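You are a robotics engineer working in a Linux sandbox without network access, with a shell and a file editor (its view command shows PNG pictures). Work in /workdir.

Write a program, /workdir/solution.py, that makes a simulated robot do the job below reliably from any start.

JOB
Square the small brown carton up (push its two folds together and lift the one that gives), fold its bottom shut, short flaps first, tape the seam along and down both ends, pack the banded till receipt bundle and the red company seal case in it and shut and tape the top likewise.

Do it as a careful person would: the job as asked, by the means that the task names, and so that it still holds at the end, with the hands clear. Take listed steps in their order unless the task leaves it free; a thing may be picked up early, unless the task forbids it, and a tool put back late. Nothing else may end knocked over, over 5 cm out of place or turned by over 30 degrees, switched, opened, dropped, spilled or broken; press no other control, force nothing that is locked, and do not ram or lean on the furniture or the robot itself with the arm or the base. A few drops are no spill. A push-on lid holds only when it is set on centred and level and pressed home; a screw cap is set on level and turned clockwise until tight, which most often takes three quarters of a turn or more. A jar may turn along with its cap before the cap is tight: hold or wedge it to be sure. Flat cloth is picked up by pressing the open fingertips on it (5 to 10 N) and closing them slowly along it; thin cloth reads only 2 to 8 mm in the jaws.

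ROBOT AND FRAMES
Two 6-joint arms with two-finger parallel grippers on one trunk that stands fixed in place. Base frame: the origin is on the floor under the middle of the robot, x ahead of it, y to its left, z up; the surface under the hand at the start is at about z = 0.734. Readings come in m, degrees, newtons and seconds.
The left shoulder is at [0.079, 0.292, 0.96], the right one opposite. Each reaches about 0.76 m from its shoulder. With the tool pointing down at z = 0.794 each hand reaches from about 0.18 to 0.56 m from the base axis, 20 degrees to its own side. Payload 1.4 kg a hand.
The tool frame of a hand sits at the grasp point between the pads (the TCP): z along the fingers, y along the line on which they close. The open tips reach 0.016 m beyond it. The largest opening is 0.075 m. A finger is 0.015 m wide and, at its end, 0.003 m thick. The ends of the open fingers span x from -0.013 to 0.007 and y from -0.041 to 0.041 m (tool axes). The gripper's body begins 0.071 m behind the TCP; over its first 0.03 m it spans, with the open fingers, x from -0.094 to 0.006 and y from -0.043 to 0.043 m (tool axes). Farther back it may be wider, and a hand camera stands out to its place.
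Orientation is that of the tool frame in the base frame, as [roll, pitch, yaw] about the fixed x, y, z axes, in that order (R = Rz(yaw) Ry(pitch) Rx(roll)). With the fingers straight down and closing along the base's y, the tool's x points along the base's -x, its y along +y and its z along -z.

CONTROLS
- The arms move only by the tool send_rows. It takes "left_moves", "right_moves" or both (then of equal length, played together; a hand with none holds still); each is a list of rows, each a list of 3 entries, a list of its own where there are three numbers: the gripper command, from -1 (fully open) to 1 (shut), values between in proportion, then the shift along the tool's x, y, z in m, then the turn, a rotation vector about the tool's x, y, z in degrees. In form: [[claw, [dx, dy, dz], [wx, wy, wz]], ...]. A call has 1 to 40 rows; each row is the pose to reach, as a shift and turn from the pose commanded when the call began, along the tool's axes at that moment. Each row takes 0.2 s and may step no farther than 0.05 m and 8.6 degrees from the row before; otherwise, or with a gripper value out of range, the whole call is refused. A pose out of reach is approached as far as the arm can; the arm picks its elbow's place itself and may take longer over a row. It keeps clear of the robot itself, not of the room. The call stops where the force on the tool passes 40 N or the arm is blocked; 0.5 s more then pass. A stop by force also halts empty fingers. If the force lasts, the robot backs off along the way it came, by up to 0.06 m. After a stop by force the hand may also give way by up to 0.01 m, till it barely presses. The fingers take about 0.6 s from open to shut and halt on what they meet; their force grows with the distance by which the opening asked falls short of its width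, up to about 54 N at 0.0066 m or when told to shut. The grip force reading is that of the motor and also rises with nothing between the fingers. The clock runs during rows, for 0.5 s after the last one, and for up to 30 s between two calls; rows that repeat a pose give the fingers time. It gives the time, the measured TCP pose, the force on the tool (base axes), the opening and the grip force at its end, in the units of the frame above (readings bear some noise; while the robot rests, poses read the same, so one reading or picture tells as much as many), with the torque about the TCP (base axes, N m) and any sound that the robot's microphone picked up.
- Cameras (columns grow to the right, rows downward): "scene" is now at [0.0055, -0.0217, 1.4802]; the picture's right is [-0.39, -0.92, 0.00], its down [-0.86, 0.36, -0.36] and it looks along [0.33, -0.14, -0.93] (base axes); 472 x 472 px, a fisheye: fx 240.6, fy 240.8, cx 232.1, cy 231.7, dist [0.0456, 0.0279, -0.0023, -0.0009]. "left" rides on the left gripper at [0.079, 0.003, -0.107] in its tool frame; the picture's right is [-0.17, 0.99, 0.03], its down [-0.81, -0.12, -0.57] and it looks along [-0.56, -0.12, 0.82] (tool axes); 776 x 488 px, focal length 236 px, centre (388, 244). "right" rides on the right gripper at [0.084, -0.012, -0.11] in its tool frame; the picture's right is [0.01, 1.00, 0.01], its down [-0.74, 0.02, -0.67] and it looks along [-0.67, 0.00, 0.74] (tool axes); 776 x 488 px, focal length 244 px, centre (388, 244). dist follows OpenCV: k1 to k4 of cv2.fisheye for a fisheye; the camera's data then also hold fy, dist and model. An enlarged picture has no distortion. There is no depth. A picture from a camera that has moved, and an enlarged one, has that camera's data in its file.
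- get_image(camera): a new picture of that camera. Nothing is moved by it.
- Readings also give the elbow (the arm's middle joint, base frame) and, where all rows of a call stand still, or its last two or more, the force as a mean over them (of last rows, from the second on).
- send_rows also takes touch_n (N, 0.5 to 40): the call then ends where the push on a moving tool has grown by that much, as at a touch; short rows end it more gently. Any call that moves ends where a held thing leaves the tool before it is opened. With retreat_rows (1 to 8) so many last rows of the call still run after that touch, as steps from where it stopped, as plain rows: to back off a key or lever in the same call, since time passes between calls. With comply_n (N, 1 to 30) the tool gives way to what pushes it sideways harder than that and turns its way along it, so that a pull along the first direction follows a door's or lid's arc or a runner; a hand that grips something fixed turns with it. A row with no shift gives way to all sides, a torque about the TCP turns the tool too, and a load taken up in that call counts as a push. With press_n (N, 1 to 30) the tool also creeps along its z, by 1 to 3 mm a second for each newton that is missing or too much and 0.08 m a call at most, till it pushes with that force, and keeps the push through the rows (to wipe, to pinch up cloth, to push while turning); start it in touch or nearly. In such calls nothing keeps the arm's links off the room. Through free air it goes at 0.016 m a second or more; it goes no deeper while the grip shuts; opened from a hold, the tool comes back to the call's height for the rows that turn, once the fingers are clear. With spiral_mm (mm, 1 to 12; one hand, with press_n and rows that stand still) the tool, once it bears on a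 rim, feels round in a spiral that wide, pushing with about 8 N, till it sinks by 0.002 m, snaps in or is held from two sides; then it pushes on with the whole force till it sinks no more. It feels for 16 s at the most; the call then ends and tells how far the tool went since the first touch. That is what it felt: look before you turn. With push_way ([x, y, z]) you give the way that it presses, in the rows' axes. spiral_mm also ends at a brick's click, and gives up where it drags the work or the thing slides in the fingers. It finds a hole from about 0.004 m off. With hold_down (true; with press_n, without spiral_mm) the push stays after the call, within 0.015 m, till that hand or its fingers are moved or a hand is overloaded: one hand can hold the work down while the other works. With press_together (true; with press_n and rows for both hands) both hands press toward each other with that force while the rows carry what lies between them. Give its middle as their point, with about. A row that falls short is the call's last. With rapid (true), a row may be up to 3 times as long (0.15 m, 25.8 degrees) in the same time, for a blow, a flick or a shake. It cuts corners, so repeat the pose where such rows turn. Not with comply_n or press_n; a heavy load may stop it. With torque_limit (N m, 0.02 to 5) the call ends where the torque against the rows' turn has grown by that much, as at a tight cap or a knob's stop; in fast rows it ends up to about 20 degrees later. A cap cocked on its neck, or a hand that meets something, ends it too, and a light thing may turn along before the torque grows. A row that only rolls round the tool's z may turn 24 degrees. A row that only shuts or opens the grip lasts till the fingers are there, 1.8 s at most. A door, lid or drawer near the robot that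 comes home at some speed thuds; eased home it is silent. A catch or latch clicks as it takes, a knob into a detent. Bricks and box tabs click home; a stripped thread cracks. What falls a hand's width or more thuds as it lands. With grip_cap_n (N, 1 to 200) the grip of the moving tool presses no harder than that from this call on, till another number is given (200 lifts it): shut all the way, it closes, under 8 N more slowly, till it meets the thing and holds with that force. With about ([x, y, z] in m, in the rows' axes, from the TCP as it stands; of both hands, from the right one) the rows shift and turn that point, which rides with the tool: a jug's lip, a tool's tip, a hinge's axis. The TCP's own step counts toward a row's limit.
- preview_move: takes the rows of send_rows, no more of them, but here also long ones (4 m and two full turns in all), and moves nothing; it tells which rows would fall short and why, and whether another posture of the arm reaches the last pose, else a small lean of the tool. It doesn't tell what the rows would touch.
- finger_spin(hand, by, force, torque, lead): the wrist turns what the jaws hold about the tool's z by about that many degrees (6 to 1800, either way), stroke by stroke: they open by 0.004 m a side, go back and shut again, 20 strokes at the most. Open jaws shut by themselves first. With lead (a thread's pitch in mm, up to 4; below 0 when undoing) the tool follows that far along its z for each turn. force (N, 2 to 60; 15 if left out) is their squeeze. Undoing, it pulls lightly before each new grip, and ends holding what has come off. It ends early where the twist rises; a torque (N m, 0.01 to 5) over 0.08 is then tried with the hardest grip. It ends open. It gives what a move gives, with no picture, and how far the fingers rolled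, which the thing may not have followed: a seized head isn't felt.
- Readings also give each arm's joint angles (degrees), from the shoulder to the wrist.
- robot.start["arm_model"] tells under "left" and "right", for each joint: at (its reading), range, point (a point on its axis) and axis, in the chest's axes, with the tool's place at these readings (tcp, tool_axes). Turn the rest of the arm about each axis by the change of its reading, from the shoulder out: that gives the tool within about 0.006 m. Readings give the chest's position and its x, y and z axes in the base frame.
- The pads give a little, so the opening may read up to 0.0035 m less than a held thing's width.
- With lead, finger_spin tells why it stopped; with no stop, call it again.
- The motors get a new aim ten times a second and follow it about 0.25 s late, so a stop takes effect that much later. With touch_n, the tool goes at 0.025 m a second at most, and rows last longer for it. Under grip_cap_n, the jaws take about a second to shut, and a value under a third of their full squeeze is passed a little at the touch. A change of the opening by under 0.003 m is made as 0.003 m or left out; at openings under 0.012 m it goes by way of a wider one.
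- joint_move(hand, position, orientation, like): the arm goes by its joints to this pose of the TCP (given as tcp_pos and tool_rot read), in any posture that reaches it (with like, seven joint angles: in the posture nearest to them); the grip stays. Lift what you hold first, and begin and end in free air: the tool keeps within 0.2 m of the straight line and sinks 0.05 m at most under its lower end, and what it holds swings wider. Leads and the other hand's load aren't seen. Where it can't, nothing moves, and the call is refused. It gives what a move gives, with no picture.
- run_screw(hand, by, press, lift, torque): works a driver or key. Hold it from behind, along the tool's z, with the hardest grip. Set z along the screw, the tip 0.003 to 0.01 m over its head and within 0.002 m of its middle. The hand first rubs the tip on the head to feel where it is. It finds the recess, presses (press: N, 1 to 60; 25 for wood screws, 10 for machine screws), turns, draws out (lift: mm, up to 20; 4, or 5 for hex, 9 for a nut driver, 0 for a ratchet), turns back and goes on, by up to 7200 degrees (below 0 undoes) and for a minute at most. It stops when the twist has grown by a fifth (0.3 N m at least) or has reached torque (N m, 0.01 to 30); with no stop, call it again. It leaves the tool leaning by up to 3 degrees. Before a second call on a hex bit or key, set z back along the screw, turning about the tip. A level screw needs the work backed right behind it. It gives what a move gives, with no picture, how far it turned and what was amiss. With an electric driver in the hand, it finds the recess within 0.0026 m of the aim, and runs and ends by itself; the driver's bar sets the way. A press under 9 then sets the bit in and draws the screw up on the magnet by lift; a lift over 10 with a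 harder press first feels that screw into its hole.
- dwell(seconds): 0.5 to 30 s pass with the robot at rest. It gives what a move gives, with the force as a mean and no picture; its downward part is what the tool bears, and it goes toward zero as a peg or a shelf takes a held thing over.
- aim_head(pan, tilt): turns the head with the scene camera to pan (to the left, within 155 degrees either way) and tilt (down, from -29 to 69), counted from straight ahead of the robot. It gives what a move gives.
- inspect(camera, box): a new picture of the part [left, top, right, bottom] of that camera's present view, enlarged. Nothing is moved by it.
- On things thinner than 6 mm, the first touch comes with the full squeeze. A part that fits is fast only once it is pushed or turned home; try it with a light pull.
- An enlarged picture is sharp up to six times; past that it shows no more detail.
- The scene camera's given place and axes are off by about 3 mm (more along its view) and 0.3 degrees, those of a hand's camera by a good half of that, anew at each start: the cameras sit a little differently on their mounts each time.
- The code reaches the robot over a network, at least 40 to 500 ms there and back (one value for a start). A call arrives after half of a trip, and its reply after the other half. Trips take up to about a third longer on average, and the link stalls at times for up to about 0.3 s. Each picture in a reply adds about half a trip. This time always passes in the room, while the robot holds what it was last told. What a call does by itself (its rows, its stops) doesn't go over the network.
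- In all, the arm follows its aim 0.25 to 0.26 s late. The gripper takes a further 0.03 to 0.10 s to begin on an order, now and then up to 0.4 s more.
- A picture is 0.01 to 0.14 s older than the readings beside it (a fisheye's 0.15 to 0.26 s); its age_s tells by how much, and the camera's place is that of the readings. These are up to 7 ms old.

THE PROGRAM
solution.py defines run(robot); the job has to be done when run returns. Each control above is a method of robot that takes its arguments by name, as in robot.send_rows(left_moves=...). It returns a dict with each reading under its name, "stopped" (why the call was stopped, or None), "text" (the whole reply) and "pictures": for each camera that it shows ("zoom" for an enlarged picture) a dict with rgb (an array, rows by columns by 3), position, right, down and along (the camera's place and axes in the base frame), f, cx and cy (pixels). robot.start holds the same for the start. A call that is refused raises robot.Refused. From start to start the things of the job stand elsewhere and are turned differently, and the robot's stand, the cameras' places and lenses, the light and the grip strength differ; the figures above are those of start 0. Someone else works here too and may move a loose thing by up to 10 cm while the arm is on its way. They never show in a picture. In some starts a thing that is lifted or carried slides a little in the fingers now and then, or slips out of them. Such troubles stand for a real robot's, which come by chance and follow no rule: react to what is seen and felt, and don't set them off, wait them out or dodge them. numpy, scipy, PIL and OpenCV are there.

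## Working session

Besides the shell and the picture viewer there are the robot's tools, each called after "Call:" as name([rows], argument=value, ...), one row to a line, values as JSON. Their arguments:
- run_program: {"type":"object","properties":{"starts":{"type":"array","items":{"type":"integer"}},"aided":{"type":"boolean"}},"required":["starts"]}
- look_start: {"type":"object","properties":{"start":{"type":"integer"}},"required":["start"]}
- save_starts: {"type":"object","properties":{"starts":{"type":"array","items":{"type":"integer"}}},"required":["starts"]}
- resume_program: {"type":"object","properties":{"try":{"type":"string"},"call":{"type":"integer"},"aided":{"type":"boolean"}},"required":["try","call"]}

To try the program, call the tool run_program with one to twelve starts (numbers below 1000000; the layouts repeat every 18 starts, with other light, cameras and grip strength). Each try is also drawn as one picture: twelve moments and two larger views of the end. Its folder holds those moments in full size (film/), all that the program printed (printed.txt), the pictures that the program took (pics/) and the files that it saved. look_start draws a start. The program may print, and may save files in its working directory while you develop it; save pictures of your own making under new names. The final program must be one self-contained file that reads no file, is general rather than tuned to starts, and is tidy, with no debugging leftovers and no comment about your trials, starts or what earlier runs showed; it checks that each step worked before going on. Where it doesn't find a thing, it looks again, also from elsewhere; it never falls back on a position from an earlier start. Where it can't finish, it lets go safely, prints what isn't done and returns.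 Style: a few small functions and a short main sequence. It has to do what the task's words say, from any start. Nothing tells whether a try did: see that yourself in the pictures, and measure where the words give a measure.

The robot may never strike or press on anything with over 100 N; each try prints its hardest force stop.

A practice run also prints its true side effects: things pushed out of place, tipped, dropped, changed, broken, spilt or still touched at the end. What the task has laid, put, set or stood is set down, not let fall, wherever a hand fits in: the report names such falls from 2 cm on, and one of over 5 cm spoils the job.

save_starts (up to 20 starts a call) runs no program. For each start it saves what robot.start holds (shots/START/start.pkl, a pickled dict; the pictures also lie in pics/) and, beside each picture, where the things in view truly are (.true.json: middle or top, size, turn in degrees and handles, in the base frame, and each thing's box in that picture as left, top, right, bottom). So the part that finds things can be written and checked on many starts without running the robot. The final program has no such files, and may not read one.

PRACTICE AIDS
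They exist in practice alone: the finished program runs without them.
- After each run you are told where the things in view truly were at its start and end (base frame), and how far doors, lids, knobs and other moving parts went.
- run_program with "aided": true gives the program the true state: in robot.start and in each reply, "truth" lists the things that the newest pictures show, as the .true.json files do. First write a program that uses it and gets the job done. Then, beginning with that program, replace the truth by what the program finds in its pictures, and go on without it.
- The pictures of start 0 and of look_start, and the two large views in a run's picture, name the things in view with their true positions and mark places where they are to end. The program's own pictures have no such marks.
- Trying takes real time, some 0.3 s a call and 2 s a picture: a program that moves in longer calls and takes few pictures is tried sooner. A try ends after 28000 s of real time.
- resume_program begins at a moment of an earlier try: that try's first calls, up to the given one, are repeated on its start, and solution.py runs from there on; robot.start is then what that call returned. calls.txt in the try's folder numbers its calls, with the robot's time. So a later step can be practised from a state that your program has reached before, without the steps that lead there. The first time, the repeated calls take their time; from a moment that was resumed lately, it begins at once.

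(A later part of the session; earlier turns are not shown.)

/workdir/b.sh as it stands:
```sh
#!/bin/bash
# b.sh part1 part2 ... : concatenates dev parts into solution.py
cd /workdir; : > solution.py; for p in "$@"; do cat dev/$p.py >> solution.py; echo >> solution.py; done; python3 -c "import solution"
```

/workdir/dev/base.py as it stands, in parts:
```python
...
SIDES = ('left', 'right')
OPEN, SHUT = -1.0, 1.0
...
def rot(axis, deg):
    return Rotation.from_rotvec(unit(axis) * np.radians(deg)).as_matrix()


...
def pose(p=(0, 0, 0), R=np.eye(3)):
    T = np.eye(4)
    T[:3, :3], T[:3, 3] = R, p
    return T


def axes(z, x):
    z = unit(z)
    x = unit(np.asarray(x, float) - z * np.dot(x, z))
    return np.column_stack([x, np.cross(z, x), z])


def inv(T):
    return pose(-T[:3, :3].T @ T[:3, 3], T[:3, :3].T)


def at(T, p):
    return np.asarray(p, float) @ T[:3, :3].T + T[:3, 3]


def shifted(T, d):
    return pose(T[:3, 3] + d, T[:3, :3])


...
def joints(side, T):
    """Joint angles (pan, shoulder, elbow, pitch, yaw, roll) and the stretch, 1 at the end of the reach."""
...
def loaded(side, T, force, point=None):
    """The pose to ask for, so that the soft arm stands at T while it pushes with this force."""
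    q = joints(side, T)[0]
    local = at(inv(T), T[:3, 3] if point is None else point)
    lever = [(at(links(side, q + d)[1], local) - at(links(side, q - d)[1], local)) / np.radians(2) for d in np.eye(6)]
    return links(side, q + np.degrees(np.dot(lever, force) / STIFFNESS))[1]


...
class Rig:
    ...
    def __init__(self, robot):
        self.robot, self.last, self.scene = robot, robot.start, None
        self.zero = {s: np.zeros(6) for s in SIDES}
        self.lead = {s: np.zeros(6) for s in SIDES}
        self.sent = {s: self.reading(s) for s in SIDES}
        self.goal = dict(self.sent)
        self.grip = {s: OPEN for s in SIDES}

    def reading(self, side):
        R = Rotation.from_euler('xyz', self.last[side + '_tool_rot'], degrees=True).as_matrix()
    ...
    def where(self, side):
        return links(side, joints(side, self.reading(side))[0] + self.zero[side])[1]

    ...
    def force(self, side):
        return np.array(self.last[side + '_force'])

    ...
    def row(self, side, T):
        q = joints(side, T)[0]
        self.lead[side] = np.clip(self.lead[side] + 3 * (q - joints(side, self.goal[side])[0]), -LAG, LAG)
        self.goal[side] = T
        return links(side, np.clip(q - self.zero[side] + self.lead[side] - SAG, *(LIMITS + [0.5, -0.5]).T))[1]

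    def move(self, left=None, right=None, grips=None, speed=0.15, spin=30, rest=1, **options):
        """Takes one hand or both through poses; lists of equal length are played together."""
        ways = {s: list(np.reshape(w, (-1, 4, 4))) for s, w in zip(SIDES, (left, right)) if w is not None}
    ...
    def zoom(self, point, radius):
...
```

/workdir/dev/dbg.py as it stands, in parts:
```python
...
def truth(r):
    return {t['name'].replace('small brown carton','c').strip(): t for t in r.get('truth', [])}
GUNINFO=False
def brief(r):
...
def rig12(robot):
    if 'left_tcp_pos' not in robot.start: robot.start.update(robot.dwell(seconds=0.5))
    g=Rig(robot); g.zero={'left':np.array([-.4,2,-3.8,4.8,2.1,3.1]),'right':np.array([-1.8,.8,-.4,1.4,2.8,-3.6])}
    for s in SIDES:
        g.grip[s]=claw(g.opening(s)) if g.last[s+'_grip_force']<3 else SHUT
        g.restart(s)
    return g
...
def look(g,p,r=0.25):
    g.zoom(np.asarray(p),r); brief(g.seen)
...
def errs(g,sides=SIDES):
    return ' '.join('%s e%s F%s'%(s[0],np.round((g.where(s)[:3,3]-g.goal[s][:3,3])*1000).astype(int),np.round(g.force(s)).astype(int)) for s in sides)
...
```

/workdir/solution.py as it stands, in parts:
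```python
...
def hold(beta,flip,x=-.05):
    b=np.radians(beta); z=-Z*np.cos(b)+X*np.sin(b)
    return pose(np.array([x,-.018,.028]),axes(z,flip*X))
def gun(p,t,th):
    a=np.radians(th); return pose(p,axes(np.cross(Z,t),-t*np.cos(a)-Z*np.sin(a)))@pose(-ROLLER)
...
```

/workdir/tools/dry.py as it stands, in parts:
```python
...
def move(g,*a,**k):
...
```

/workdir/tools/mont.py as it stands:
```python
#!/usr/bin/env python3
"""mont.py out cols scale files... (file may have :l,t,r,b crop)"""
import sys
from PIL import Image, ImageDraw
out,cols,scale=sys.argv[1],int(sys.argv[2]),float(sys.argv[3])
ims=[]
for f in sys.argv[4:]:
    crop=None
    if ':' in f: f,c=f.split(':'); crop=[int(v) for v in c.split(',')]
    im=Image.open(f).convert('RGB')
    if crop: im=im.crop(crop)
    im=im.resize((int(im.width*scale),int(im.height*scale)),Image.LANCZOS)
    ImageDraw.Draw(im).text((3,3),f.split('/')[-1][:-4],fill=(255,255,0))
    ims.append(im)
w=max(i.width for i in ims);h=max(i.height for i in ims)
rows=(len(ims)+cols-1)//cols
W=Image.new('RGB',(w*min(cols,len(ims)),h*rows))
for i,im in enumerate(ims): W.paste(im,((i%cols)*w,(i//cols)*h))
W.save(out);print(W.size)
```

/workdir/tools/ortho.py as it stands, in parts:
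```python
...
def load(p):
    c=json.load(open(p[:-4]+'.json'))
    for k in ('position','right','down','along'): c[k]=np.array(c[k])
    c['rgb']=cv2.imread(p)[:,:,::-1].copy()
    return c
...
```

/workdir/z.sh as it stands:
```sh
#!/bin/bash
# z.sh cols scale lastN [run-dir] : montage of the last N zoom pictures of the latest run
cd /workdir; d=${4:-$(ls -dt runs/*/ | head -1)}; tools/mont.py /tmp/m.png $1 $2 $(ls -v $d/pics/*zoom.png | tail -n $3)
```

Call:
resume_program(try="032_start12", call=193, aided=true)

```text
start 12: the program ran to its end; ended at 532 s after 22 calls; force stops 0; side effects: returns back bottom is still touched; returns front bottom is still touched; returns gun is still touched; picture: runs/033_start12/film.png
truly, at the start (base frame, m): small brown carton middle [0.396, 0.0, 0.738], turned -90.0 degrees; banded till receipt bundle middle [0.459, 0.316, 0.761], turned 58.0 degrees; small brown carton inside top [0.352, 0.0, 0.815], turned -90.0 degrees; red company seal case middle [0.366, 0.337, 0.755], turned 81.0 degrees; red tape gun middle [0.381, -0.451, 0.765], turned 17.0 degrees; small brown carton right wall middle [0.397, -0.18, 0.741], turned to 2.0 degrees (shut 90.0, open 0.0); small brown carton right bottom flap middle [0.312, -0.18, 0.741], turned to -0.0 degrees (shut 90.0, open 0.0); small brown carton right top flap middle [0.482, -0.18, 0.741], turned to -0.0 degrees (shut 90.0, open 0.0); small brown carton back wall middle [0.397, -0.15, 0.747], turned to 178.0 degrees (shut 90.0, open 0.0); small brown carton back bottom flap middle [0.308, -0.15, 0.747], turned to 0.0 degrees (shut 90.0, open 0.0); small brown carton back top flap middle [0.486, -0.149, 0.747], turned to 0.0 degrees (shut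 90.0, open 0.0); outgoing goods tray middle [0.437, 0.282, 0.742], turned 104.0 degrees
truly, at the end (base frame, m): small brown carton middle [0.332, -0.094, 0.863], turned -43.0 degrees; banded till receipt bundle middle [0.462, 0.329, 0.761], turned 56.0 degrees; small brown carton inside top [0.384, -0.037, 0.907], turned -43.0 degrees; red company seal case middle [0.37, 0.353, 0.755], turned 80.0 degrees; small brown carton left bottom flap middle [0.335, 0.006, 0.909], turned to 91.1 degrees (shut 90.0, open 0.0); red tape gun middle [0.517, -0.171, 0.996], turned -178.0 degrees; small brown carton left wall middle [0.308, 0.033, 0.863], turned to 87.4 degrees (shut 90.0, open 0.0); small brown carton front bottom flap middle [0.358, -0.066, 0.918], turned to 82.5 degrees (shut 90.0, open 0.0); small brown carton back bottom flap middle [0.415, -0.013, 0.918], turned to 83.3 degrees (shut 90.0, open 0.0); small brown carton back wall middle [0.441, 0.015, 0.863], turned to 92.6 degrees (shut 90.0, open 0.0); small brown carton right bottom flap middle [0.438, -0.085, 0.91], turned to 89.8 degrees (shut 90.0, open 0.0); small brown carton left top flap middle [0.308, 0.034, 0.778], turned to -1.3 degrees (shut 90.0, open 0.0); small brown carton right wall middle [0.465, -0.112, 0.863], turned to 87.4 degrees (shut 90.0, open 0.0); small brown carton front top flap middle [0.332, -0.093, 0.774], turned to 0.2 degrees (shut 90.0, open 0.0); carton leaflet middle [0.698, -0.124, 0.869], turned -82.0 degrees; outgoing goods tray middle [0.439, 0.296, 0.742], turned 101.0 degrees
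truly, parts that move: small brown carton right wall turns from 90 (shut) to 0 (open) degrees: 2 at the start, 2 to 87.9 on the way, 87.4 at the end; small brown carton right bottom flap turns from 90 (shut) to 0 (open) degrees: -0 at the start, -0 to 98.9 on the way, 89.8 at the end; small brown carton right top flap turns from 90 (shut) to 0 (open) degrees: -0 at the start, -0 to 0.4 on the way, 0.4 at the end; small brown carton back wall turns from 90 (shut) to 0 (open) degrees: 178 at the start, 92.1 to 178 on the way, 92.6 at the end; small brown carton back bottom flap turns from 90 (shut) to 0 (open) degrees: 0 at the start, -12.2 to 90.3 on the way, 83.3 at the end; small brown carton back top flap turns from 90 (shut) to 0 (open) degrees: 0 at the start, 0 to 1.5 on the way, 1.1 at the end; small brown carton left bottom flap turns from 90 (shut) to 0 (open) degrees: 98.9 at the start, 91.1 to 98.9 on the way, 91.1 at the end; small brown carton front bottom flap turns from 90 (shut) to 0 (open) degrees: 0.1 at the start, 0.1 to 90.3 on the way, 82.5 at the end
r e[ 0  0 -1] F[-1 -1  4] 0.0216
   T: c [0.332, -0.094, 0.863] y-43.0 t90 BBF=83 FBF=82 LBF=91 RBF=90 RW=87 gun [0.381, -0.45, 0.765] y16.0 t0
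r e[-5  2 -3] F[-10   3  -1]
   T: c [0.332, -0.094, 0.863] y-43.0 t90 BBF=83 FBF=82 LBF=91 RBF=90 RW=87 gun [0.384, -0.454, 0.765] y71.0 t0
r e[-2  0  1] F[-3  3  3] 0.0216
   T: c [0.332, -0.094, 0.863] y-43.0 t90 BBF=83 FBF=82 LBF=91 RBF=90 RW=87 gun [0.394, -0.456, 0.766] y71.0 t0
r e[  2  -7 -14] F[ 0  0 -8] [-0.29, -0.11, 0.03]
   T: c [0.332, -0.094, 0.863] y-43.0 t90 BBF=83 FBF=82 LBF=91 RBF=90 RW=87 gun [0.396, -0.465, 0.866] y71.0 t2
r e[ -7  -4 -31] F[ 1 -1 -8] [0.01, 0.15, -0.15]
   T: c [0.332, -0.094, 0.863] y-43.0 t90 BBF=83 FBF=82 LBF=91 RBF=90 RW=87 gun [0.555, -0.203, 1.034] y176.0 t85
l e[ 8 -9 14] F[-2  2  8] r e[ -9  -4 -29] F[10 -2  0] [0.03, 0.08, 0.12]
   T: c [0.332, -0.094, 0.863] y-43.0 t90 BBF=83 FBF=82 LBF=91 RBF=90 RW=87 gun [0.517, -0.171, 0.996] y-178.0 t85
[ 0.5154 -0.1808  0.9876]
{'name': 'red tape gun', 'centre': [0.517, -0.171, 0.996], 'size': [0.307, 0.125, 0.058], 'yaw': -178.0, 'tilt': 85, 'foot_top_z': [0.835, 1.156], 'handles': [[0.516, -0.159, 1.09]]}
```

```bash
cd /workdir && ./z.sh 3 0.8 6
```

```text
(1131, 754)
```

View /tmp/m.png

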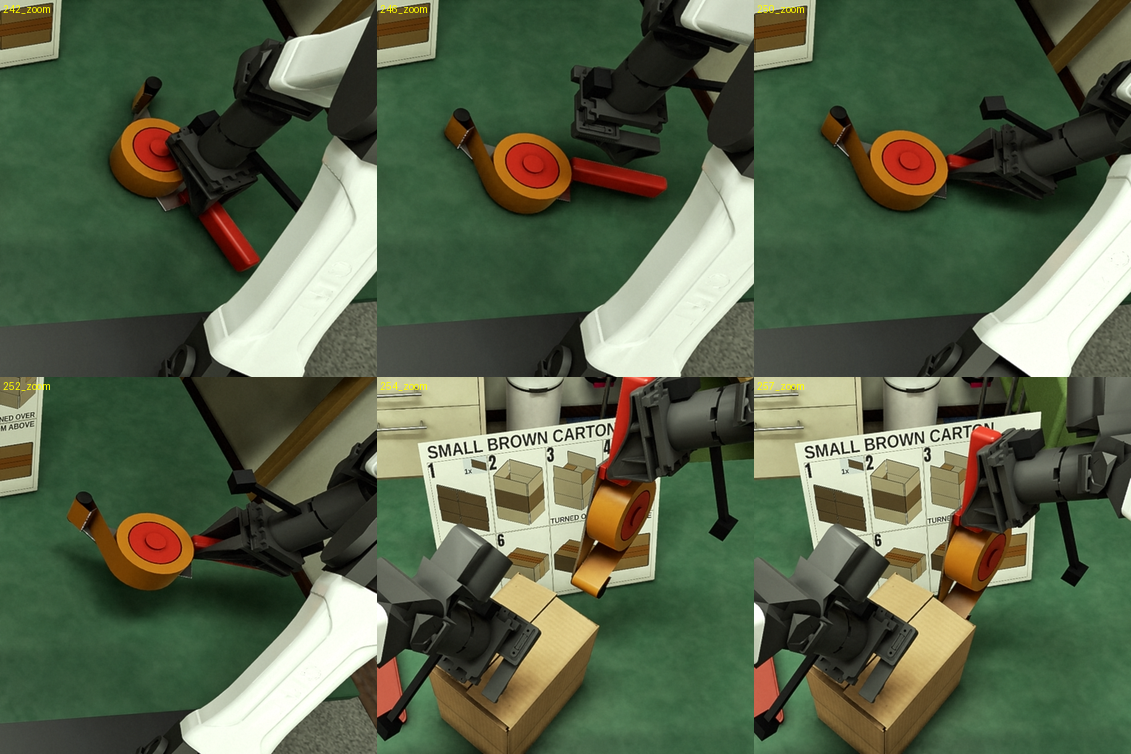

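```bash
cd /workdir && python3 - <<'EOF'
s=open('dev/base.py').read()
s=s.replace("""        self.grip = {s: OPEN for s in SIDES}
""","""        self.grip = {s: OPEN for s in SIDES}
        self.load = {s: None for s in SIDES}
""")
s=s.replace("""        self.goal[side] = T
        return links""","""        self.goal[side] = T
        if self.load[side]:
            weight, middle = self.load[side]
            q = joints(side, loaded(side, T, Z * weight, at(T, middle)))[0]
        return links""")
open('dev/base.py','w').write(s)
EOF
python3 - <<'EOF'
import sys; sys.path.insert(0,'/workdir')
from solution import *
B=pose([.383,-.038,.863],rot(Z,-43)); u=B[:3,0]; H=hold(25,1); G=pose([.384,-.454,.736+.12],rot(Z,71))
for GG in (G,gun(at(B,[.2,0,.053]),-u,90),gun(at(B,[.15,0,.013]),-u,90)):
    T=GG@H; print((T[:3,3]-loaded('right',T,Z*4,at(GG,[.02,0,.025]))[:3,3])*1000)
EOF
tail -3 runs/033_start12/calls.txt
```

```text
[ -2.4275  -9.3143 -15.4976]
[ -6.0618  -2.4791 -31.9587]
[ -8.6943  -2.9785 -32.3838]
213 530.2 s inspect
214 531.6 s send_rows
215 531.6 s inspect
```

```bash
cd /workdir && cat > dev/e14.py <<'EOF'
z0=0.736; GUNINFO=True
ROLLER=np.array([.1415,-.051,.029])
def hold(beta,flip,x=-.05):
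    b=np.radians(beta); z=-Z*np.cos(b)+X*np.sin(b)
    return pose(np.array([x,-.018,.028]),axes(z,flip*X))
def gun(p,t,th):
    a=np.radians(th); return pose(p,axes(np.cross(Z,t),-t*np.cos(a)-Z*np.sin(a)))@pose(-ROLLER)
def on_flap(hinge,n,w,a,b,op=0,r=.053,beta=25):
    k=np.cross(Z,n); A,B=rot(k,a),rot(k,b)
    R=B@rot(np.cross(Z,w),-beta)@axes(-Z,-w)
    return pose(hinge+A@Z*r-R[:,2]*.016+B@n*op/2,R)
def run(robot):
    g=rig12(robot); R=['right']; g.grip.update(left=OPEN,right=SHUT)
    B=pose([.383,-.038,.863],rot(Z,-43)); u,v=B[:3,0],B[:3,1]
    H=hold(25,1); g.load['right']=(3.7,at(inv(H),[.02,0,.025]))
    def U(s,d,th,fu=0,fz=0):
        p=at(B,[s,-.008,.053+d-.008]); return loaded('right',gun(p,-u,th)@H,u*fu+Z*fz,p)
    def step(seq,**k):
        g.move(right=seq,**k); print(errs(g)); look(g,at(B,[0,0,.07]),.22)
    P=on_flap(at(B,[-.06,0,.054]),v,u,0,0,r=0,beta=30)
    g.move(left=loaded('left',P,-Z*15),right=U(.145,-.04,92))
    step([U(.119,-.04,92,-5)],speed=.04)
    step([U(.119,0,92,-5,2),U(.115,.009,85,-4,-2),U(.107,.012,80,-2,-6),U(.09,.012,75,-2,-8)],speed=.04)
    step([U(.04,.012,75,-3,-10)],speed=.04)
    Q=on_flap(at(B,[0.02,.058,.054]),-v,u,0,-50,r=0,beta=10)
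    g.move(left=[shifted(P,Z*.05),shifted(P,Z*.06+v*.1),shifted(Q,Z*.05+v*.03)],grips=dict(left=OPEN)); look(g,at(B,[0,0,.07]),.22)
    step([U(-.03,.012,70,-3,-10)],speed=.04)
    print(g.reply['text'][-300:]); print(list(truth(g.last)))
EOF
./b.sh base dbg e14 && python3 tools/dry.py
```

```text
L331 m [16, 17] hh 202 body 90 low 127; L332 m [48, 46] hh 164 body 90 low 127; 
L333 m [48, 45] hh 105 body 90 low 127; 
L334 m [48, 57] hh 48 body 90 low 127; 
   !! margin left [48, 44, 41, -54, -54]
L336 m [-54, 57] hh 7 body 106 low 152; L337 m [-54, 58] hh 97 body 150 low 200; 

[]
```

Call:
resume_program(try="033_start12", call=215, aided=true)

```text
start 12: the program ran to its end; ended at 550 s after 16 calls; force stops 0; side effects: returns back bottom is still touched; returns front bottom is still touched; returns gun is still touched; picture: runs/034_start12/film.png
truly, at the start (base frame, m): small brown carton middle [0.396, 0.0, 0.738], turned -90.0 degrees; banded till receipt bundle middle [0.459, 0.316, 0.761], turned 58.0 degrees; small brown carton inside top [0.352, 0.0, 0.815], turned -90.0 degrees; red company seal case middle [0.366, 0.337, 0.755], turned 81.0 degrees; red tape gun middle [0.381, -0.451, 0.765], turned 17.0 degrees; small brown carton right wall middle [0.397, -0.18, 0.741], turned to 2.0 degrees (shut 90.0, open 0.0); small brown carton right bottom flap middle [0.312, -0.18, 0.741], turned to -0.0 degrees (shut 90.0, open 0.0); small brown carton right top flap middle [0.482, -0.18, 0.741], turned to -0.0 degrees (shut 90.0, open 0.0); small brown carton back wall middle [0.397, -0.15, 0.747], turned to 178.0 degrees (shut 90.0, open 0.0); small brown carton back bottom flap middle [0.308, -0.15, 0.747], turned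 to 0.0 degrees (shut 90.0, open 0.0); small brown carton back top flap middle [0.486, -0.149, 0.747], turned to 0.0 degrees (shut 90.0, open 0.0); outgoing goods tray middle [0.437, 0.282, 0.742], turned 104.0 degrees
truly, at the end (base frame, m): small brown carton middle [0.332, -0.09, 0.864], turned -43.0 degrees; banded till receipt bundle middle [0.462, 0.329, 0.761], turned 56.0 degrees; small brown carton inside top [0.384, -0.033, 0.909], turned -43.0 degrees; red company seal case middle [0.37, 0.353, 0.755], turned 80.0 degrees; small brown carton left bottom flap middle [0.335, 0.01, 0.909], turned to 91.0 degrees (shut 90.0, open 0.0); red tape gun middle [0.39, -0.061, 1.079], turned -33.0 degrees; small brown carton left wall middle [0.309, 0.037, 0.863], turned to 87.4 degrees (shut 90.0, open 0.0); small brown carton front bottom flap middle [0.358, -0.062, 0.915], turned to 90.3 degrees (shut 90.0, open 0.0); small brown carton back bottom flap middle [0.415, -0.009, 0.915], turned to 90.3 degrees (shut 90.0, open 0.0); small brown carton back wall middle [0.441, 0.018, 0.864], turned to 92.6 degrees (shut 90.0, open 0.0); small brown carton left top flap middle [0.309, 0.036, 0.778], turned to -1.3 degrees (shut 90.0, open 0.0); small brown carton right bottom flap middle [0.438, -0.081, 0.912], turned to 90.2 degrees (shut 90.0, open 0.0); small brown carton front top flap middle [0.332, -0.092, 0.775], turned to -1.7 degrees (shut 90.0, open 0.0); small brown carton back top flap middle [0.441, 0.016, 0.775], turned to 2.9 degrees (shut 90.0, open 0.0); small brown carton right wall middle [0.465, -0.109, 0.866], turned to 87.4 degrees (shut 90.0, open 0.0); outgoing goods tray middle [0.439, 0.296, 0.742], turned 101.0 degrees
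truly, parts that move: small brown carton right wall turns from 90 (shut) to 0 (open) degrees: 2 at the start, 2 to 87.4 on the way, 87.4 at the end; small brown carton right bottom flap turns from 90 (shut) to 0 (open) degrees: -0 at the start, -0 to 90.2 on the way, 90.2 at the end; small brown carton right top flap turns from 90 (shut) to 0 (open) degrees: -0 at the start, -0 to 0.4 on the way, 0.4 at the end; small brown carton back wall turns from 90 (shut) to 0 (open) degrees: 178 at the start, 92.6 to 178 on the way, 92.6 at the end; small brown carton back bottom flap turns from 90 (shut) to 0 (open) degrees: 0 at the start, 0 to 90.3 on the way, 90.3 at the end; small brown carton back top flap turns from 90 (shut) to 0 (open) degrees: 0 at the start, 0 to 3 on the way, 2.9 at the end; small brown carton left bottom flap turns from 90 (shut) to 0 (open) degrees: 91.1 at the start, 91 to 91.1 on the way, 91 at the end; small brown carton left wall turns from 90 (shut) to 0 (open) degrees: 87.4 at the start, 87.4 to 87.4 on the way, 87.4 at the end
l e[ 29 -32  52] F[-5  2 23] r e[ 39 -32  15] F[13 -7  0]
   T: c [0.332, -0.093, 0.863] y-43.0 t90 BBF=90 FBF=90 LBF=91 RBF=90 RW=87 gun [0.512, -0.162, 1.012] y76.0 t93
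l e[ 30 -32  52] F[-4  0 23] r e[16 12 71] F[ 4  0 11]
   T: c [0.334, -0.092, 0.863] y-43.0 t90 BBF=90 BTF=3 FBF=90 LBF=91 RBF=90 RW=87 gun [0.429, -0.088, 1.075] y-19.0 t93
l e[ 30 -32  52] F[-3  1 24] r e[33 12 85] F[ 4 -1  9]
   T: c [0.334, -0.092, 0.863] y-43.0 t90 BBF=90 BTF=3 FBF=90 LBF=91 RBF=90 RW=87 gun [0.402, -0.062, 1.076] y-22.0 t94
   !! margin left [48, 44, 41, -54, -54]
   !! left hand out of reach, approached as far as the arm can: row 3 (row 3: the arm would meet the other arm; short by 0.008 m and 1.0 degrees)
   T: c [0.334, -0.091, 0.863] y-43.0 t90 BBF=90 BTF=3 FBF=90 LBF=91 RBF=90 RW=87 gun [0.402, -0.062, 1.076] y-22.0 t94
   !! right hand out of reach, approached as far as the arm can: row 9 (row 9: the arm would meet the other arm; short by 0.009 m and 1.0 degrees)
l e[-3  3  1] F[ 0 -1  1] r e[0 0 0] F[ 0 -3 -2]
   T: c [0.332, -0.09, 0.864] y-43.0 t90 BBF=90 FBF=90 LBF=91 RBF=90 RW=87 gun [0.39, -0.061, 1.079] y-33.0 t95
ther arm; short by 0.009 m and 1.0 degrees)
right joints allow a turn about the tool's z of: [10.0, 0.0]
the left forearm leant on something, up to 14 N
chest position: [0.0, -0.0002, 0.96]
chest axes: [[1.0, 0.0, 0.0], [0.0, 1.0, 0.0001], [0.0, -0.0001, 1.0]]
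head pan, tilt: [-4.2, 60.2]
heard: rip
['c', 'banded till receipt bundle', 'c inside', 'red company seal case', 'c left bottom flap', 'red tape gun', 'c left wall', 'c front bottom flap', 'c back bottom flap', 'c back wall', 'c left top flap', 'c right bottom flap', 'c front top flap', 'c back top flap', 'c right wall', 'c right top flap']
```

```bash
cd /workdir && ./z.sh 3 0.8 5
```

```text
(1131, 754)
```

View /tmp/m.png

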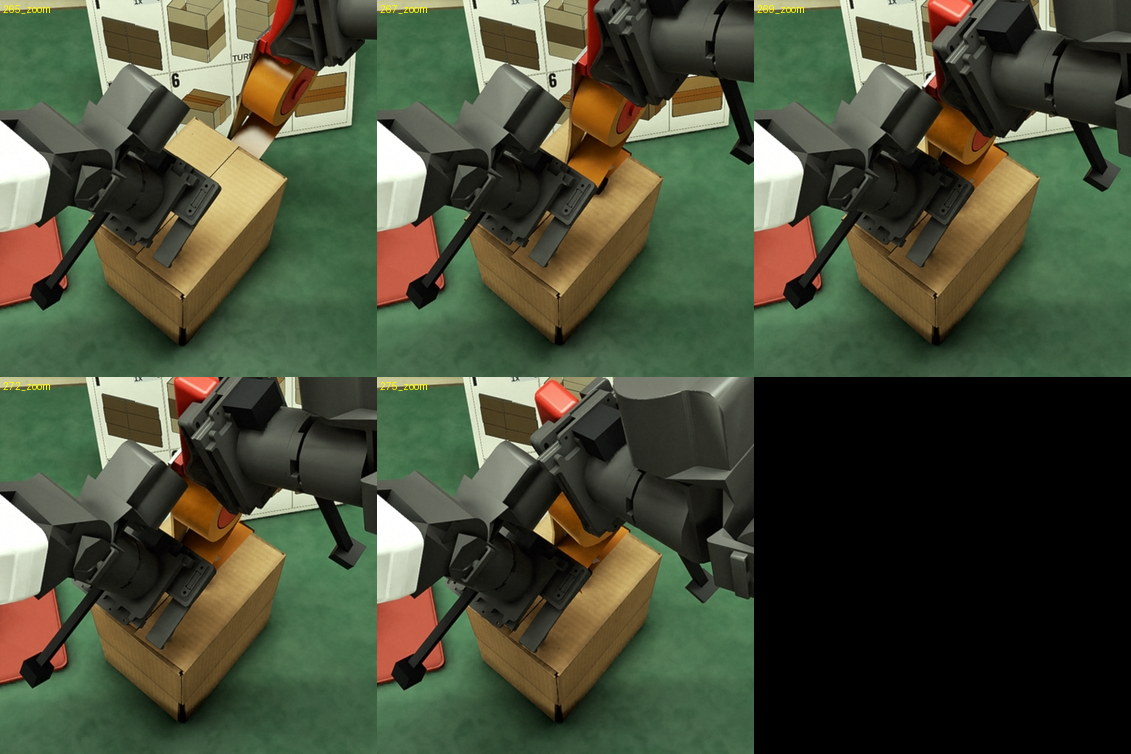

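```bash
cd /workdir && python3 - <<'EOF'
s=open('dev/e14.py').read()
s=s[:s.index("    def U(")]+'''    def U(s,d,th,fu=0,fz=0):
        p=at(B,[s,-.008,.053+d-.004]); return loaded('right',gun(p,-u,th)@H,u*fu+Z*fz,p)
    def step(seq,**k):
        g.move(right=seq,**k); print('F',g.force('right').round(),heard(g),'roller',(at(inv(B)@g.where('right')@inv(H),ROLLER)*1000-[0,0,53]).round()); look(g,at(B,[0,0,.07]),.22)
    P=on_flap(at(B,[-.06,0,.054]),v,u,0,0,r=0,beta=30)
    g.move(left=loaded('left',P,-Z*12),right=U(.145,-.04,92))
    step([U(.119,-.04,92,-4)],speed=.04)
    step([U(.119,0,92,-4,2),U(.115,.009,88,-3,-1),U(.107,.012,85,-2,-4),U(.07,.012,85,-2,-5)],speed=.04)
    g.move(left=[shifted(P,Z*.02),shifted(P,Z*.05-u*.1),shifted(P,Z*.05-u*.12+v*.15)]); look(g,at(B,[0,0,.07]),.22)
    step([U(-.02,.012,75,-2,-5)],speed=.04)
    step([U(-.07,.012,65,-2,-5)],speed=.04)
    step([U(-.107,.012,55,-2,-4)],speed=.04)
    step([U(-.115,.009,50,-1,-2),U(-.119,0,45,0,-2)],speed=.04)
    step([U(-.119,-.04,42,1,-2)],speed=.04)
'''
open('dev/e14.py','w').write(s)
open('dev/dbg.py','a').write('''def heard(g):
    return '; '.join(l for l in g.reply['text'].split('\\n') if l.startswith(('heard','the ')))
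''')
EOF
./b.sh base dbg e14 && python3 tools/dry.py | cut -c1-60
```

```text
L333 m [17, 17] hh 195 body 95 low 136; L334 m [49, 47] hh 1
L335 m [49, 47] hh 127 body 95 low 136; F [0 0 0]  roller [ 
L336 m [41, 59] hh 93 body 107 low 156; L337 m [41, 60] hh 1
L338 m [41, 62] hh 94 body 160 low 228; F [0 0 0]  roller [-
L339 m [41, 46] hh 80 body 148 low 228; F [0 0 0]  roller [-
L340 m [41, 33] hh 85 body 130 low 228; F [0 0 0]  roller [-
L341 m [41, 30] hh 91 body 86 low 228; F [0 0 0]  roller [-1
```

Call:
resume_program(try="033_start12", call=215, aided=true)

```text
start 12: the program ran to its end; ended at 560 s after 20 calls; force stops 0; side effects: returns gun is still touched; picture: runs/035_start12/film.png
truly, at the start (base frame, m): small brown carton middle [0.396, 0.0, 0.738], turned -90.0 degrees; banded till receipt bundle middle [0.459, 0.316, 0.761], turned 58.0 degrees; small brown carton inside top [0.352, 0.0, 0.815], turned -90.0 degrees; red company seal case middle [0.366, 0.337, 0.755], turned 81.0 degrees; red tape gun middle [0.381, -0.451, 0.765], turned 17.0 degrees; small brown carton right wall middle [0.397, -0.18, 0.741], turned to 2.0 degrees (shut 90.0, open 0.0); small brown carton right bottom flap middle [0.312, -0.18, 0.741], turned to -0.0 degrees (shut 90.0, open 0.0); small brown carton right top flap middle [0.482, -0.18, 0.741], turned to -0.0 degrees (shut 90.0, open 0.0); small brown carton back wall middle [0.397, -0.15, 0.747], turned to 178.0 degrees (shut 90.0, open 0.0); small brown carton back bottom flap middle [0.308, -0.15, 0.747], turned to 0.0 degrees (shut 90.0, open 0.0); small brown carton back top flap middle [0.486, -0.149, 0.747], turned to 0.0 degrees (shut 90.0, open 0.0); outgoing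 goods tray middle [0.437, 0.282, 0.742], turned 104.0 degrees
truly, at the end (base frame, m): small brown carton middle [0.338, -0.11, 0.863], turned -40.0 degrees; banded till receipt bundle middle [0.462, 0.329, 0.761], turned 56.0 degrees; small brown carton inside top [0.388, -0.051, 0.907], turned -40.0 degrees; red company seal case middle [0.37, 0.353, 0.755], turned 80.0 degrees; red tape gun middle [0.239, 0.093, 0.988], turned -38.0 degrees; small brown carton left wall middle [0.308, 0.015, 0.863], turned to 87.4 degrees (shut 90.0, open 0.0); small brown carton left bottom flap middle [0.336, -0.011, 0.909], turned to 91.0 degrees (shut 90.0, open 0.0); small brown carton back wall middle [0.442, 0.003, 0.863], turned to 92.6 degrees (shut 90.0, open 0.0); small brown carton back bottom flap middle [0.417, -0.026, 0.913], turned to 90.3 degrees (shut 90.0, open 0.0); outgoing goods tray middle [0.439, 0.296, 0.742], turned 101.0 degrees; small brown carton left top flap middle [0.308, 0.016, 0.778], turned to -1.3 degrees (shut 90.0, open 0.0); small brown carton front bottom flap middle [0.363, -0.081, 0.913], turned to 90.0 degrees (shut 90.0, open 0.0); small brown carton back top flap middle [0.441, 0.003, 0.774], turned to 0.8 degrees (shut 90.0, open 0.0); small brown carton right bottom flap middle [0.444, -0.096, 0.91], turned to 90.0 degrees (shut 90.0, open 0.0); small brown carton front top flap middle [0.339, -0.11, 0.774], turned to 0.7 degrees (shut 90.0, open 0.0); small brown carton right wall middle [0.472, -0.122, 0.863], turned to 87.4 degrees (shut 90.0, open 0.0)
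truly, parts that move: small brown carton right wall turns from 90 (shut) to 0 (open) degrees: 2 at the start, 2 to 87.4 on the way, 87.4 at the end; small brown carton right bottom flap turns from 90 (shut) to 0 (open) degrees: -0 at the start, -0 to 90 on the way, 90 at the end; small brown carton right top flap turns from 90 (shut) to 0 (open) degrees: -0 at the start, -0 to -0 on the way, -0 at the end; small brown carton back wall turns from 90 (shut) to 0 (open) degrees: 178 at the start, 92.6 to 178 on the way, 92.6 at the end; small brown carton back bottom flap turns from 90 (shut) to 0 (open) degrees: 0 at the start, 0 to 90.3 on the way, 90.3 at the end; small brown carton back top flap turns from 90 (shut) to 0 (open) degrees: 0 at the start, 0 to 2.2 on the way, 0.8 at the end; small brown carton left bottom flap turns from 90 (shut) to 0 (open) degrees: 91.1 at the start, 91 to 91.1 on the way, 91 at the end; small brown carton left wall turns from 90 (shut) to 0 (open) degrees: 87.4 at the start, 87.4 to 87.4 on the way, 87.4 at the end
F [13. -6.  0.] heard: rip roller [127. -13. -45.]
   T: c [0.332, -0.093, 0.863] y-43.0 t90 BBF=90 FBF=90 LBF=91 RBF=90 RW=87 gun [0.513, -0.161, 1.017] y79.0 t93
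F [8. 0. 7.] heard: rip, snap, rip, rip roller [ 41. -19.   6.]
   T: c [0.333, -0.092, 0.863] y-43.0 t90 BBF=90 FBF=90 LBF=91 RBF=90 RW=87 gun [0.441, -0.098, 1.069] y45.0 t92
   T: c [0.333, -0.092, 0.863] y-43.0 t90 BBF=90 FBF=90 LBF=91 RBF=90 RW=87 gun [0.441, -0.099, 1.069] y50.0 t92
F [6. 2. 6.] heard: rip, rip roller [-42.  -8.   9.]
   T: c [0.333, -0.093, 0.863] y-43.0 t90 BBF=90 FBF=90 LBF=91 RBF=90 RW=87 gun [0.362, -0.019, 1.077] y-23.0 t94
F [ 0. -2. -4.] heard: rip roller [-106.  -16.  -15.]
   T: c [0.338, -0.11, 0.863] y-40.0 t90 BBF=90 FBF=90 LBF=91 RBF=90 RW=87 gun [0.297, 0.039, 1.05] y-38.0 t90
F [ 2. -9. -9.]  roller [-143.  -16.  -25.]
   T: c [0.338, -0.11, 0.863] y-40.0 t90 BBF=90 FBF=90 LBF=91 RBF=90 RW=87 gun [0.25, 0.08, 1.036] y-37.0 t90
F [ 1. -1. -0.]  roller [-128.  -11.  -20.]
   T: c [0.338, -0.11, 0.863] y-40.0 t90 BBF=90 FBF=90 LBF=91 RBF=90 RW=87 gun [0.238, 0.095, 1.031] y-37.0 t91
F [-0.  1. -1.]  roller [-115.  -16.  -56.]
   T: c [0.338, -0.11, 0.863] y-40.0 t90 BBF=90 FBF=90 LBF=91 RBF=90 RW=87 gun [0.239, 0.093, 0.988] y-38.0 t90
```

```bash
cd /workdir && ./z.sh 4 0.7 8
```

```text
(1320, 660)
```

View /tmp/m.png

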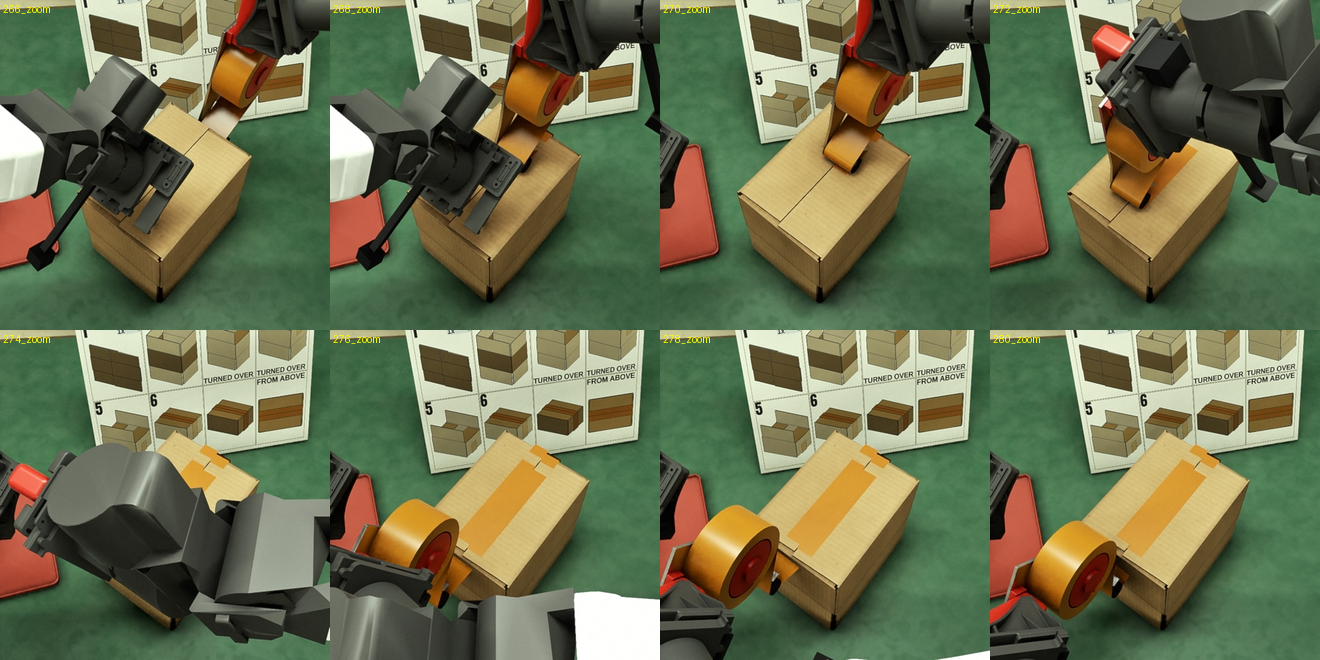

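```bash
cd /workdir && python3 - <<'EOF'
s=open('dev/e14.py').read()
head=s[:s.index("def run(")]
open('dev/gunlib.py','w').write(head.replace("GUNINFO=True","GUNINFO=False"))
open('dev/e15.py','w').write('''def run(robot):
    g=rig12(robot); R=['right']; g.grip.update(left=OPEN,right=SHUT)
    B=pose([.389,-.052,.863],rot(Z,-40)); u,v=B[:3,0],B[:3,1]
    H=hold(25,1); g.load['right']=(3.7,at(inv(H),[.02,0,.025])); lane=[-.045]
    def U(s,d,th,fu=0,fz=0):
        p=at(B,[s,-.008+lane[0],.053+d-.004]); return loaded('right',gun(p,-u,th)@H,u*fu+Z*fz,p)
    def step(seq,pic=False,speed=.04):
        g.move(right=seq,speed=speed,rest=3); G=inv(B)@g.where('right')@inv(H); c=truth(g.last).get('c',{})
        print(heard(g),(at(G,ROLLER)*1000-[0,0,53]).round(),'th%.0f'%np.degrees(np.arctan2(-G[2,0],G[0,0])),c.get('centre'))
        if pic: g.zoom(at(B,[0,0,.07]),.16) if hasattr(robot,'inspect') else 0
        return 'snap' in heard(g)
    g.move(right=[U(-.14,-.04,42),U(-.13,.04,50),U(.06,.04,70)],speed=.08)
    step([U(.06,.012,70,0,-3)]); step([U(0.02,.012,70,0,-3)],True)
    for th in range(80,150,8):
        if step([U(0.02,.012,th,0,-3)]): break
    step([U(0.02,.03,th)],True)
    lane[0]=.045
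    g.move(right=[U(.06,.04,70)],speed=.08)
    step([U(.06,.012,70,0,-3)]); step([U(0.03,.012,70,0,-3)],True)
    for s,d in ((.03,.02),(.01,.02),(-.02,.02),(-.05,.02),(-.05,.04),(-.08,.012)):
        step([U(s,d,70,0,-3*(d<.015))],True)
''')
EOF
./b.sh base dbg gunlib e15 && python3 tools/dry.py | cut -c1-40 | tr '\n' ' '; tail -1 runs/035_start12/calls.txt
```

```text
L336 m [13, 20] hh 122 body 92 low 238;  L337 m [13, 56] hh 198 body 194 low 244; L339 m [13, 57] hh 202 body 196 low 244; L339 m [13, 59] hh 222 body 211 low 244; L339 m [13, 52] hh 237 body 211 low 244; L339 m [13, 44] hh 254 body 211 low 244; L339 m [13, 38] hh 271 body 211 low 244; L339 m [13, 32] hh 290 body 211 low 244; L339 m [13, 27] hh 308 body 211 low 244; L339 m [13, 23] hh 325 body 211 low 244; L339 m [13, 19] hh 341 body 211 low 229; L340 m [13, 15] hh 337 body 211 low 235; L342 m [13, 19] hh 153 body 211 low 244; L343 m [13, 69] hh 131 body 211 low 244; L345 m [13, 69] hh 128 body 211 low 244; L345 m [13, 71] hh 115 body 211 low 244; L345 m [13, 70] hh 99 body 211 low 244;  L345 m [13, 70] hh 92 body 211 low 244;  L345 m [13, 65] hh 93 body 211 low 244;  L345 m [13, 66] hh 74 body 186 low 244;  235 559.5 s inspect
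```

Call:
resume_program(try="035_start12", call=235, aided=true)

```text
start 12: the program ran to its end; ended at 610 s after 33 calls; force stops 0; side effects: returns gun is still touched; picture: runs/036_start12/film.png
truly, at the start (base frame, m): small brown carton middle [0.396, 0.0, 0.738], turned -90.0 degrees; banded till receipt bundle middle [0.459, 0.316, 0.761], turned 58.0 degrees; small brown carton inside top [0.352, 0.0, 0.815], turned -90.0 degrees; red company seal case middle [0.366, 0.337, 0.755], turned 81.0 degrees; red tape gun middle [0.381, -0.451, 0.765], turned 17.0 degrees; small brown carton right wall middle [0.397, -0.18, 0.741], turned to 2.0 degrees (shut 90.0, open 0.0); small brown carton right bottom flap middle [0.312, -0.18, 0.741], turned to -0.0 degrees (shut 90.0, open 0.0); small brown carton right top flap middle [0.482, -0.18, 0.741], turned to -0.0 degrees (shut 90.0, open 0.0); small brown carton back wall middle [0.397, -0.15, 0.747], turned to 178.0 degrees (shut 90.0, open 0.0); small brown carton back bottom flap middle [0.308, -0.15, 0.747], turned to 0.0 degrees (shut 90.0, open 0.0); small brown carton back top flap middle [0.486, -0.149, 0.747], turned to 0.0 degrees (shut 90.0, open 0.0); outgoing goods tray middle [0.437, 0.282, 0.742], turned 104.0 degrees
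truly, at the end (base frame, m): small brown carton middle [0.461, -0.237, 0.863], turned -17.0 degrees; banded till receipt bundle middle [0.462, 0.329, 0.761], turned 56.0 degrees; red company seal case middle [0.37, 0.353, 0.755], turned 80.0 degrees; red tape gun middle [0.341, 0.031, 1.045], turned -45.0 degrees; outgoing goods tray middle [0.439, 0.296, 0.742], turned 101.0 degrees; small brown carton left bottom flap middle [0.42, -0.146, 0.909], turned to 91.0 degrees (shut 90.0, open 0.0); small brown carton left wall middle [0.384, -0.134, 0.863], turned to 87.4 degrees (shut 90.0, open 0.0); small brown carton back bottom flap middle [0.501, -0.129, 0.913], turned to 90.3 degrees (shut 90.0, open 0.0); small brown carton back wall middle [0.512, -0.093, 0.863], turned to 92.6 degrees (shut 90.0, open 0.0); small brown carton front bottom flap middle [0.472, -0.201, 0.913], turned to 89.9 degrees (shut 90.0, open 0.0); small brown carton left top flap middle [0.384, -0.133, 0.778], turned to -1.3 degrees (shut 90.0, open 0.0); small brown carton right bottom flap middle [0.553, -0.184, 0.91], turned to 90.0 degrees (shut 90.0, open 0.0); small brown carton back top flap middle [0.512, -0.093, 0.774], turned to 0.4 degrees (shut 90.0, open 0.0); small brown carton right wall middle [0.589, -0.196, 0.863], turned to 87.4 degrees (shut 90.0, open 0.0)
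truly, parts that move: small brown carton right wall turns from 90 (shut) to 0 (open) degrees: 2 at the start, 2 to 87.4 on the way, 87.4 at the end; small brown carton right bottom flap turns from 90 (shut) to 0 (open) degrees: -0 at the start, -0 to 90 on the way, 90 at the end; small brown carton right top flap turns from 90 (shut) to 0 (open) degrees: -0 at the start, -0 to -0 on the way, -0 at the end; small brown carton back wall turns from 90 (shut) to 0 (open) degrees: 178 at the start, 92.6 to 178 on the way, 92.6 at the end; small brown carton back bottom flap turns from 90 (shut) to 0 (open) degrees: 0 at the start, 0 to 90.3 on the way, 90.3 at the end; small brown carton back top flap turns from 90 (shut) to 0 (open) degrees: 0 at the start, 0 to 2.2 on the way, 0.4 at the end; small brown carton left bottom flap turns from 90 (shut) to 0 (open) degrees: 91.1 at the start, 91 to 91.1 on the way, 91 at the end; small brown carton left wall turns from 90 (shut) to 0 (open) degrees: 87.4 at the start, 87.4 to 87.4 on the way, 87.4 at the end
   !! right hand out of reach, approached as far as the arm can: row 2 (row 2: the arm would meet the robot's body; short by 0.003 m and 0.0 degrees)
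 [ 35. -82. -28.] th74 [0.464, -0.236, 0.868]
 [ 10. -82. -15.] th72 [0.461, -0.237, 0.863]
 [  9. -81. -21.] th83 [0.461, -0.237, 0.863]
 [ 12. -77. -19.] th90 [0.461, -0.237, 0.863]
 [ 17. -72. -15.] th97 [0.461, -0.237, 0.863]
 [ 19. -67. -12.] th105 [0.461, -0.237, 0.863]
 [ 20. -64.  -9.] th112 [0.461, -0.237, 0.863]
heard: snap [ 18. -61.  -6.] th121 [0.459, -0.235, 0.863]
 [ 22. -54.  20.] th120 [0.458, -0.235, 0.863]
 [50. 35.  2.] th72 [0.46, -0.231, 0.87]
 [ 21.  20. -12.] th72 [0.461, -0.237, 0.863]
 [30. 33. 12.] th70 [0.461, -0.237, 0.863]
 [10. 36. 17.] th70 [0.461, -0.237, 0.863]
 [-21.  35.  15.] th70 [0.461, -0.237, 0.863]
 [-50.  35.  16.] th70 [0.461, -0.237, 0.863]
 [-50.  34.  29.] th70 [0.461, -0.237, 0.863]
 [-82.  11. -19.] th70 [0.461, -0.237, 0.863]
```

```bash
cd /workdir && ./z.sh 5 0.6 9
```

```text
(1415, 566)
```

View /tmp/m.png

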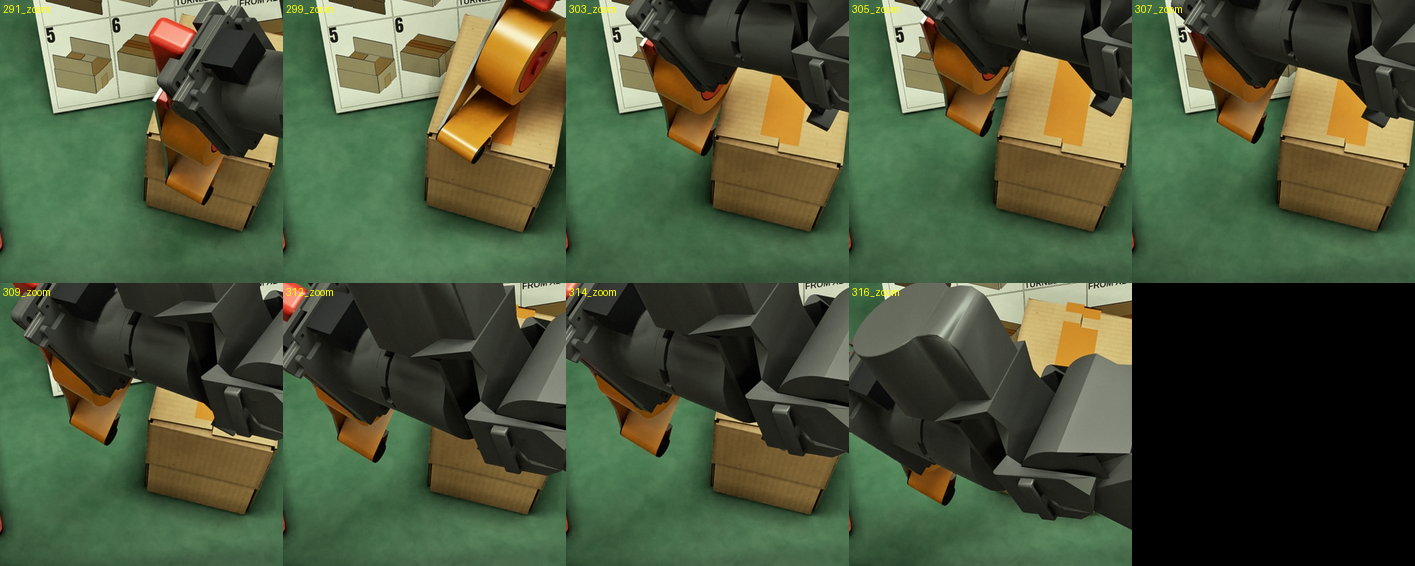

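```bash
cd /workdir && sed -i 's/g.move(right=\[U(-.14,-.04,42),U(-.13,.04,50),U(.06,.04,70)\],speed=.08)/assert not g.move(right=[U(-.122,-.03,46),U(-.122,.04,60),U(.06,.04,70)],speed=.08)/' dev/e15.py && ./b.sh base dbg gunlib e15 && python3 tools/dry.py | cut -c1-40 | head -1
```

```text
L336 m [13, 20] hh 142 body 111 low 240;
```

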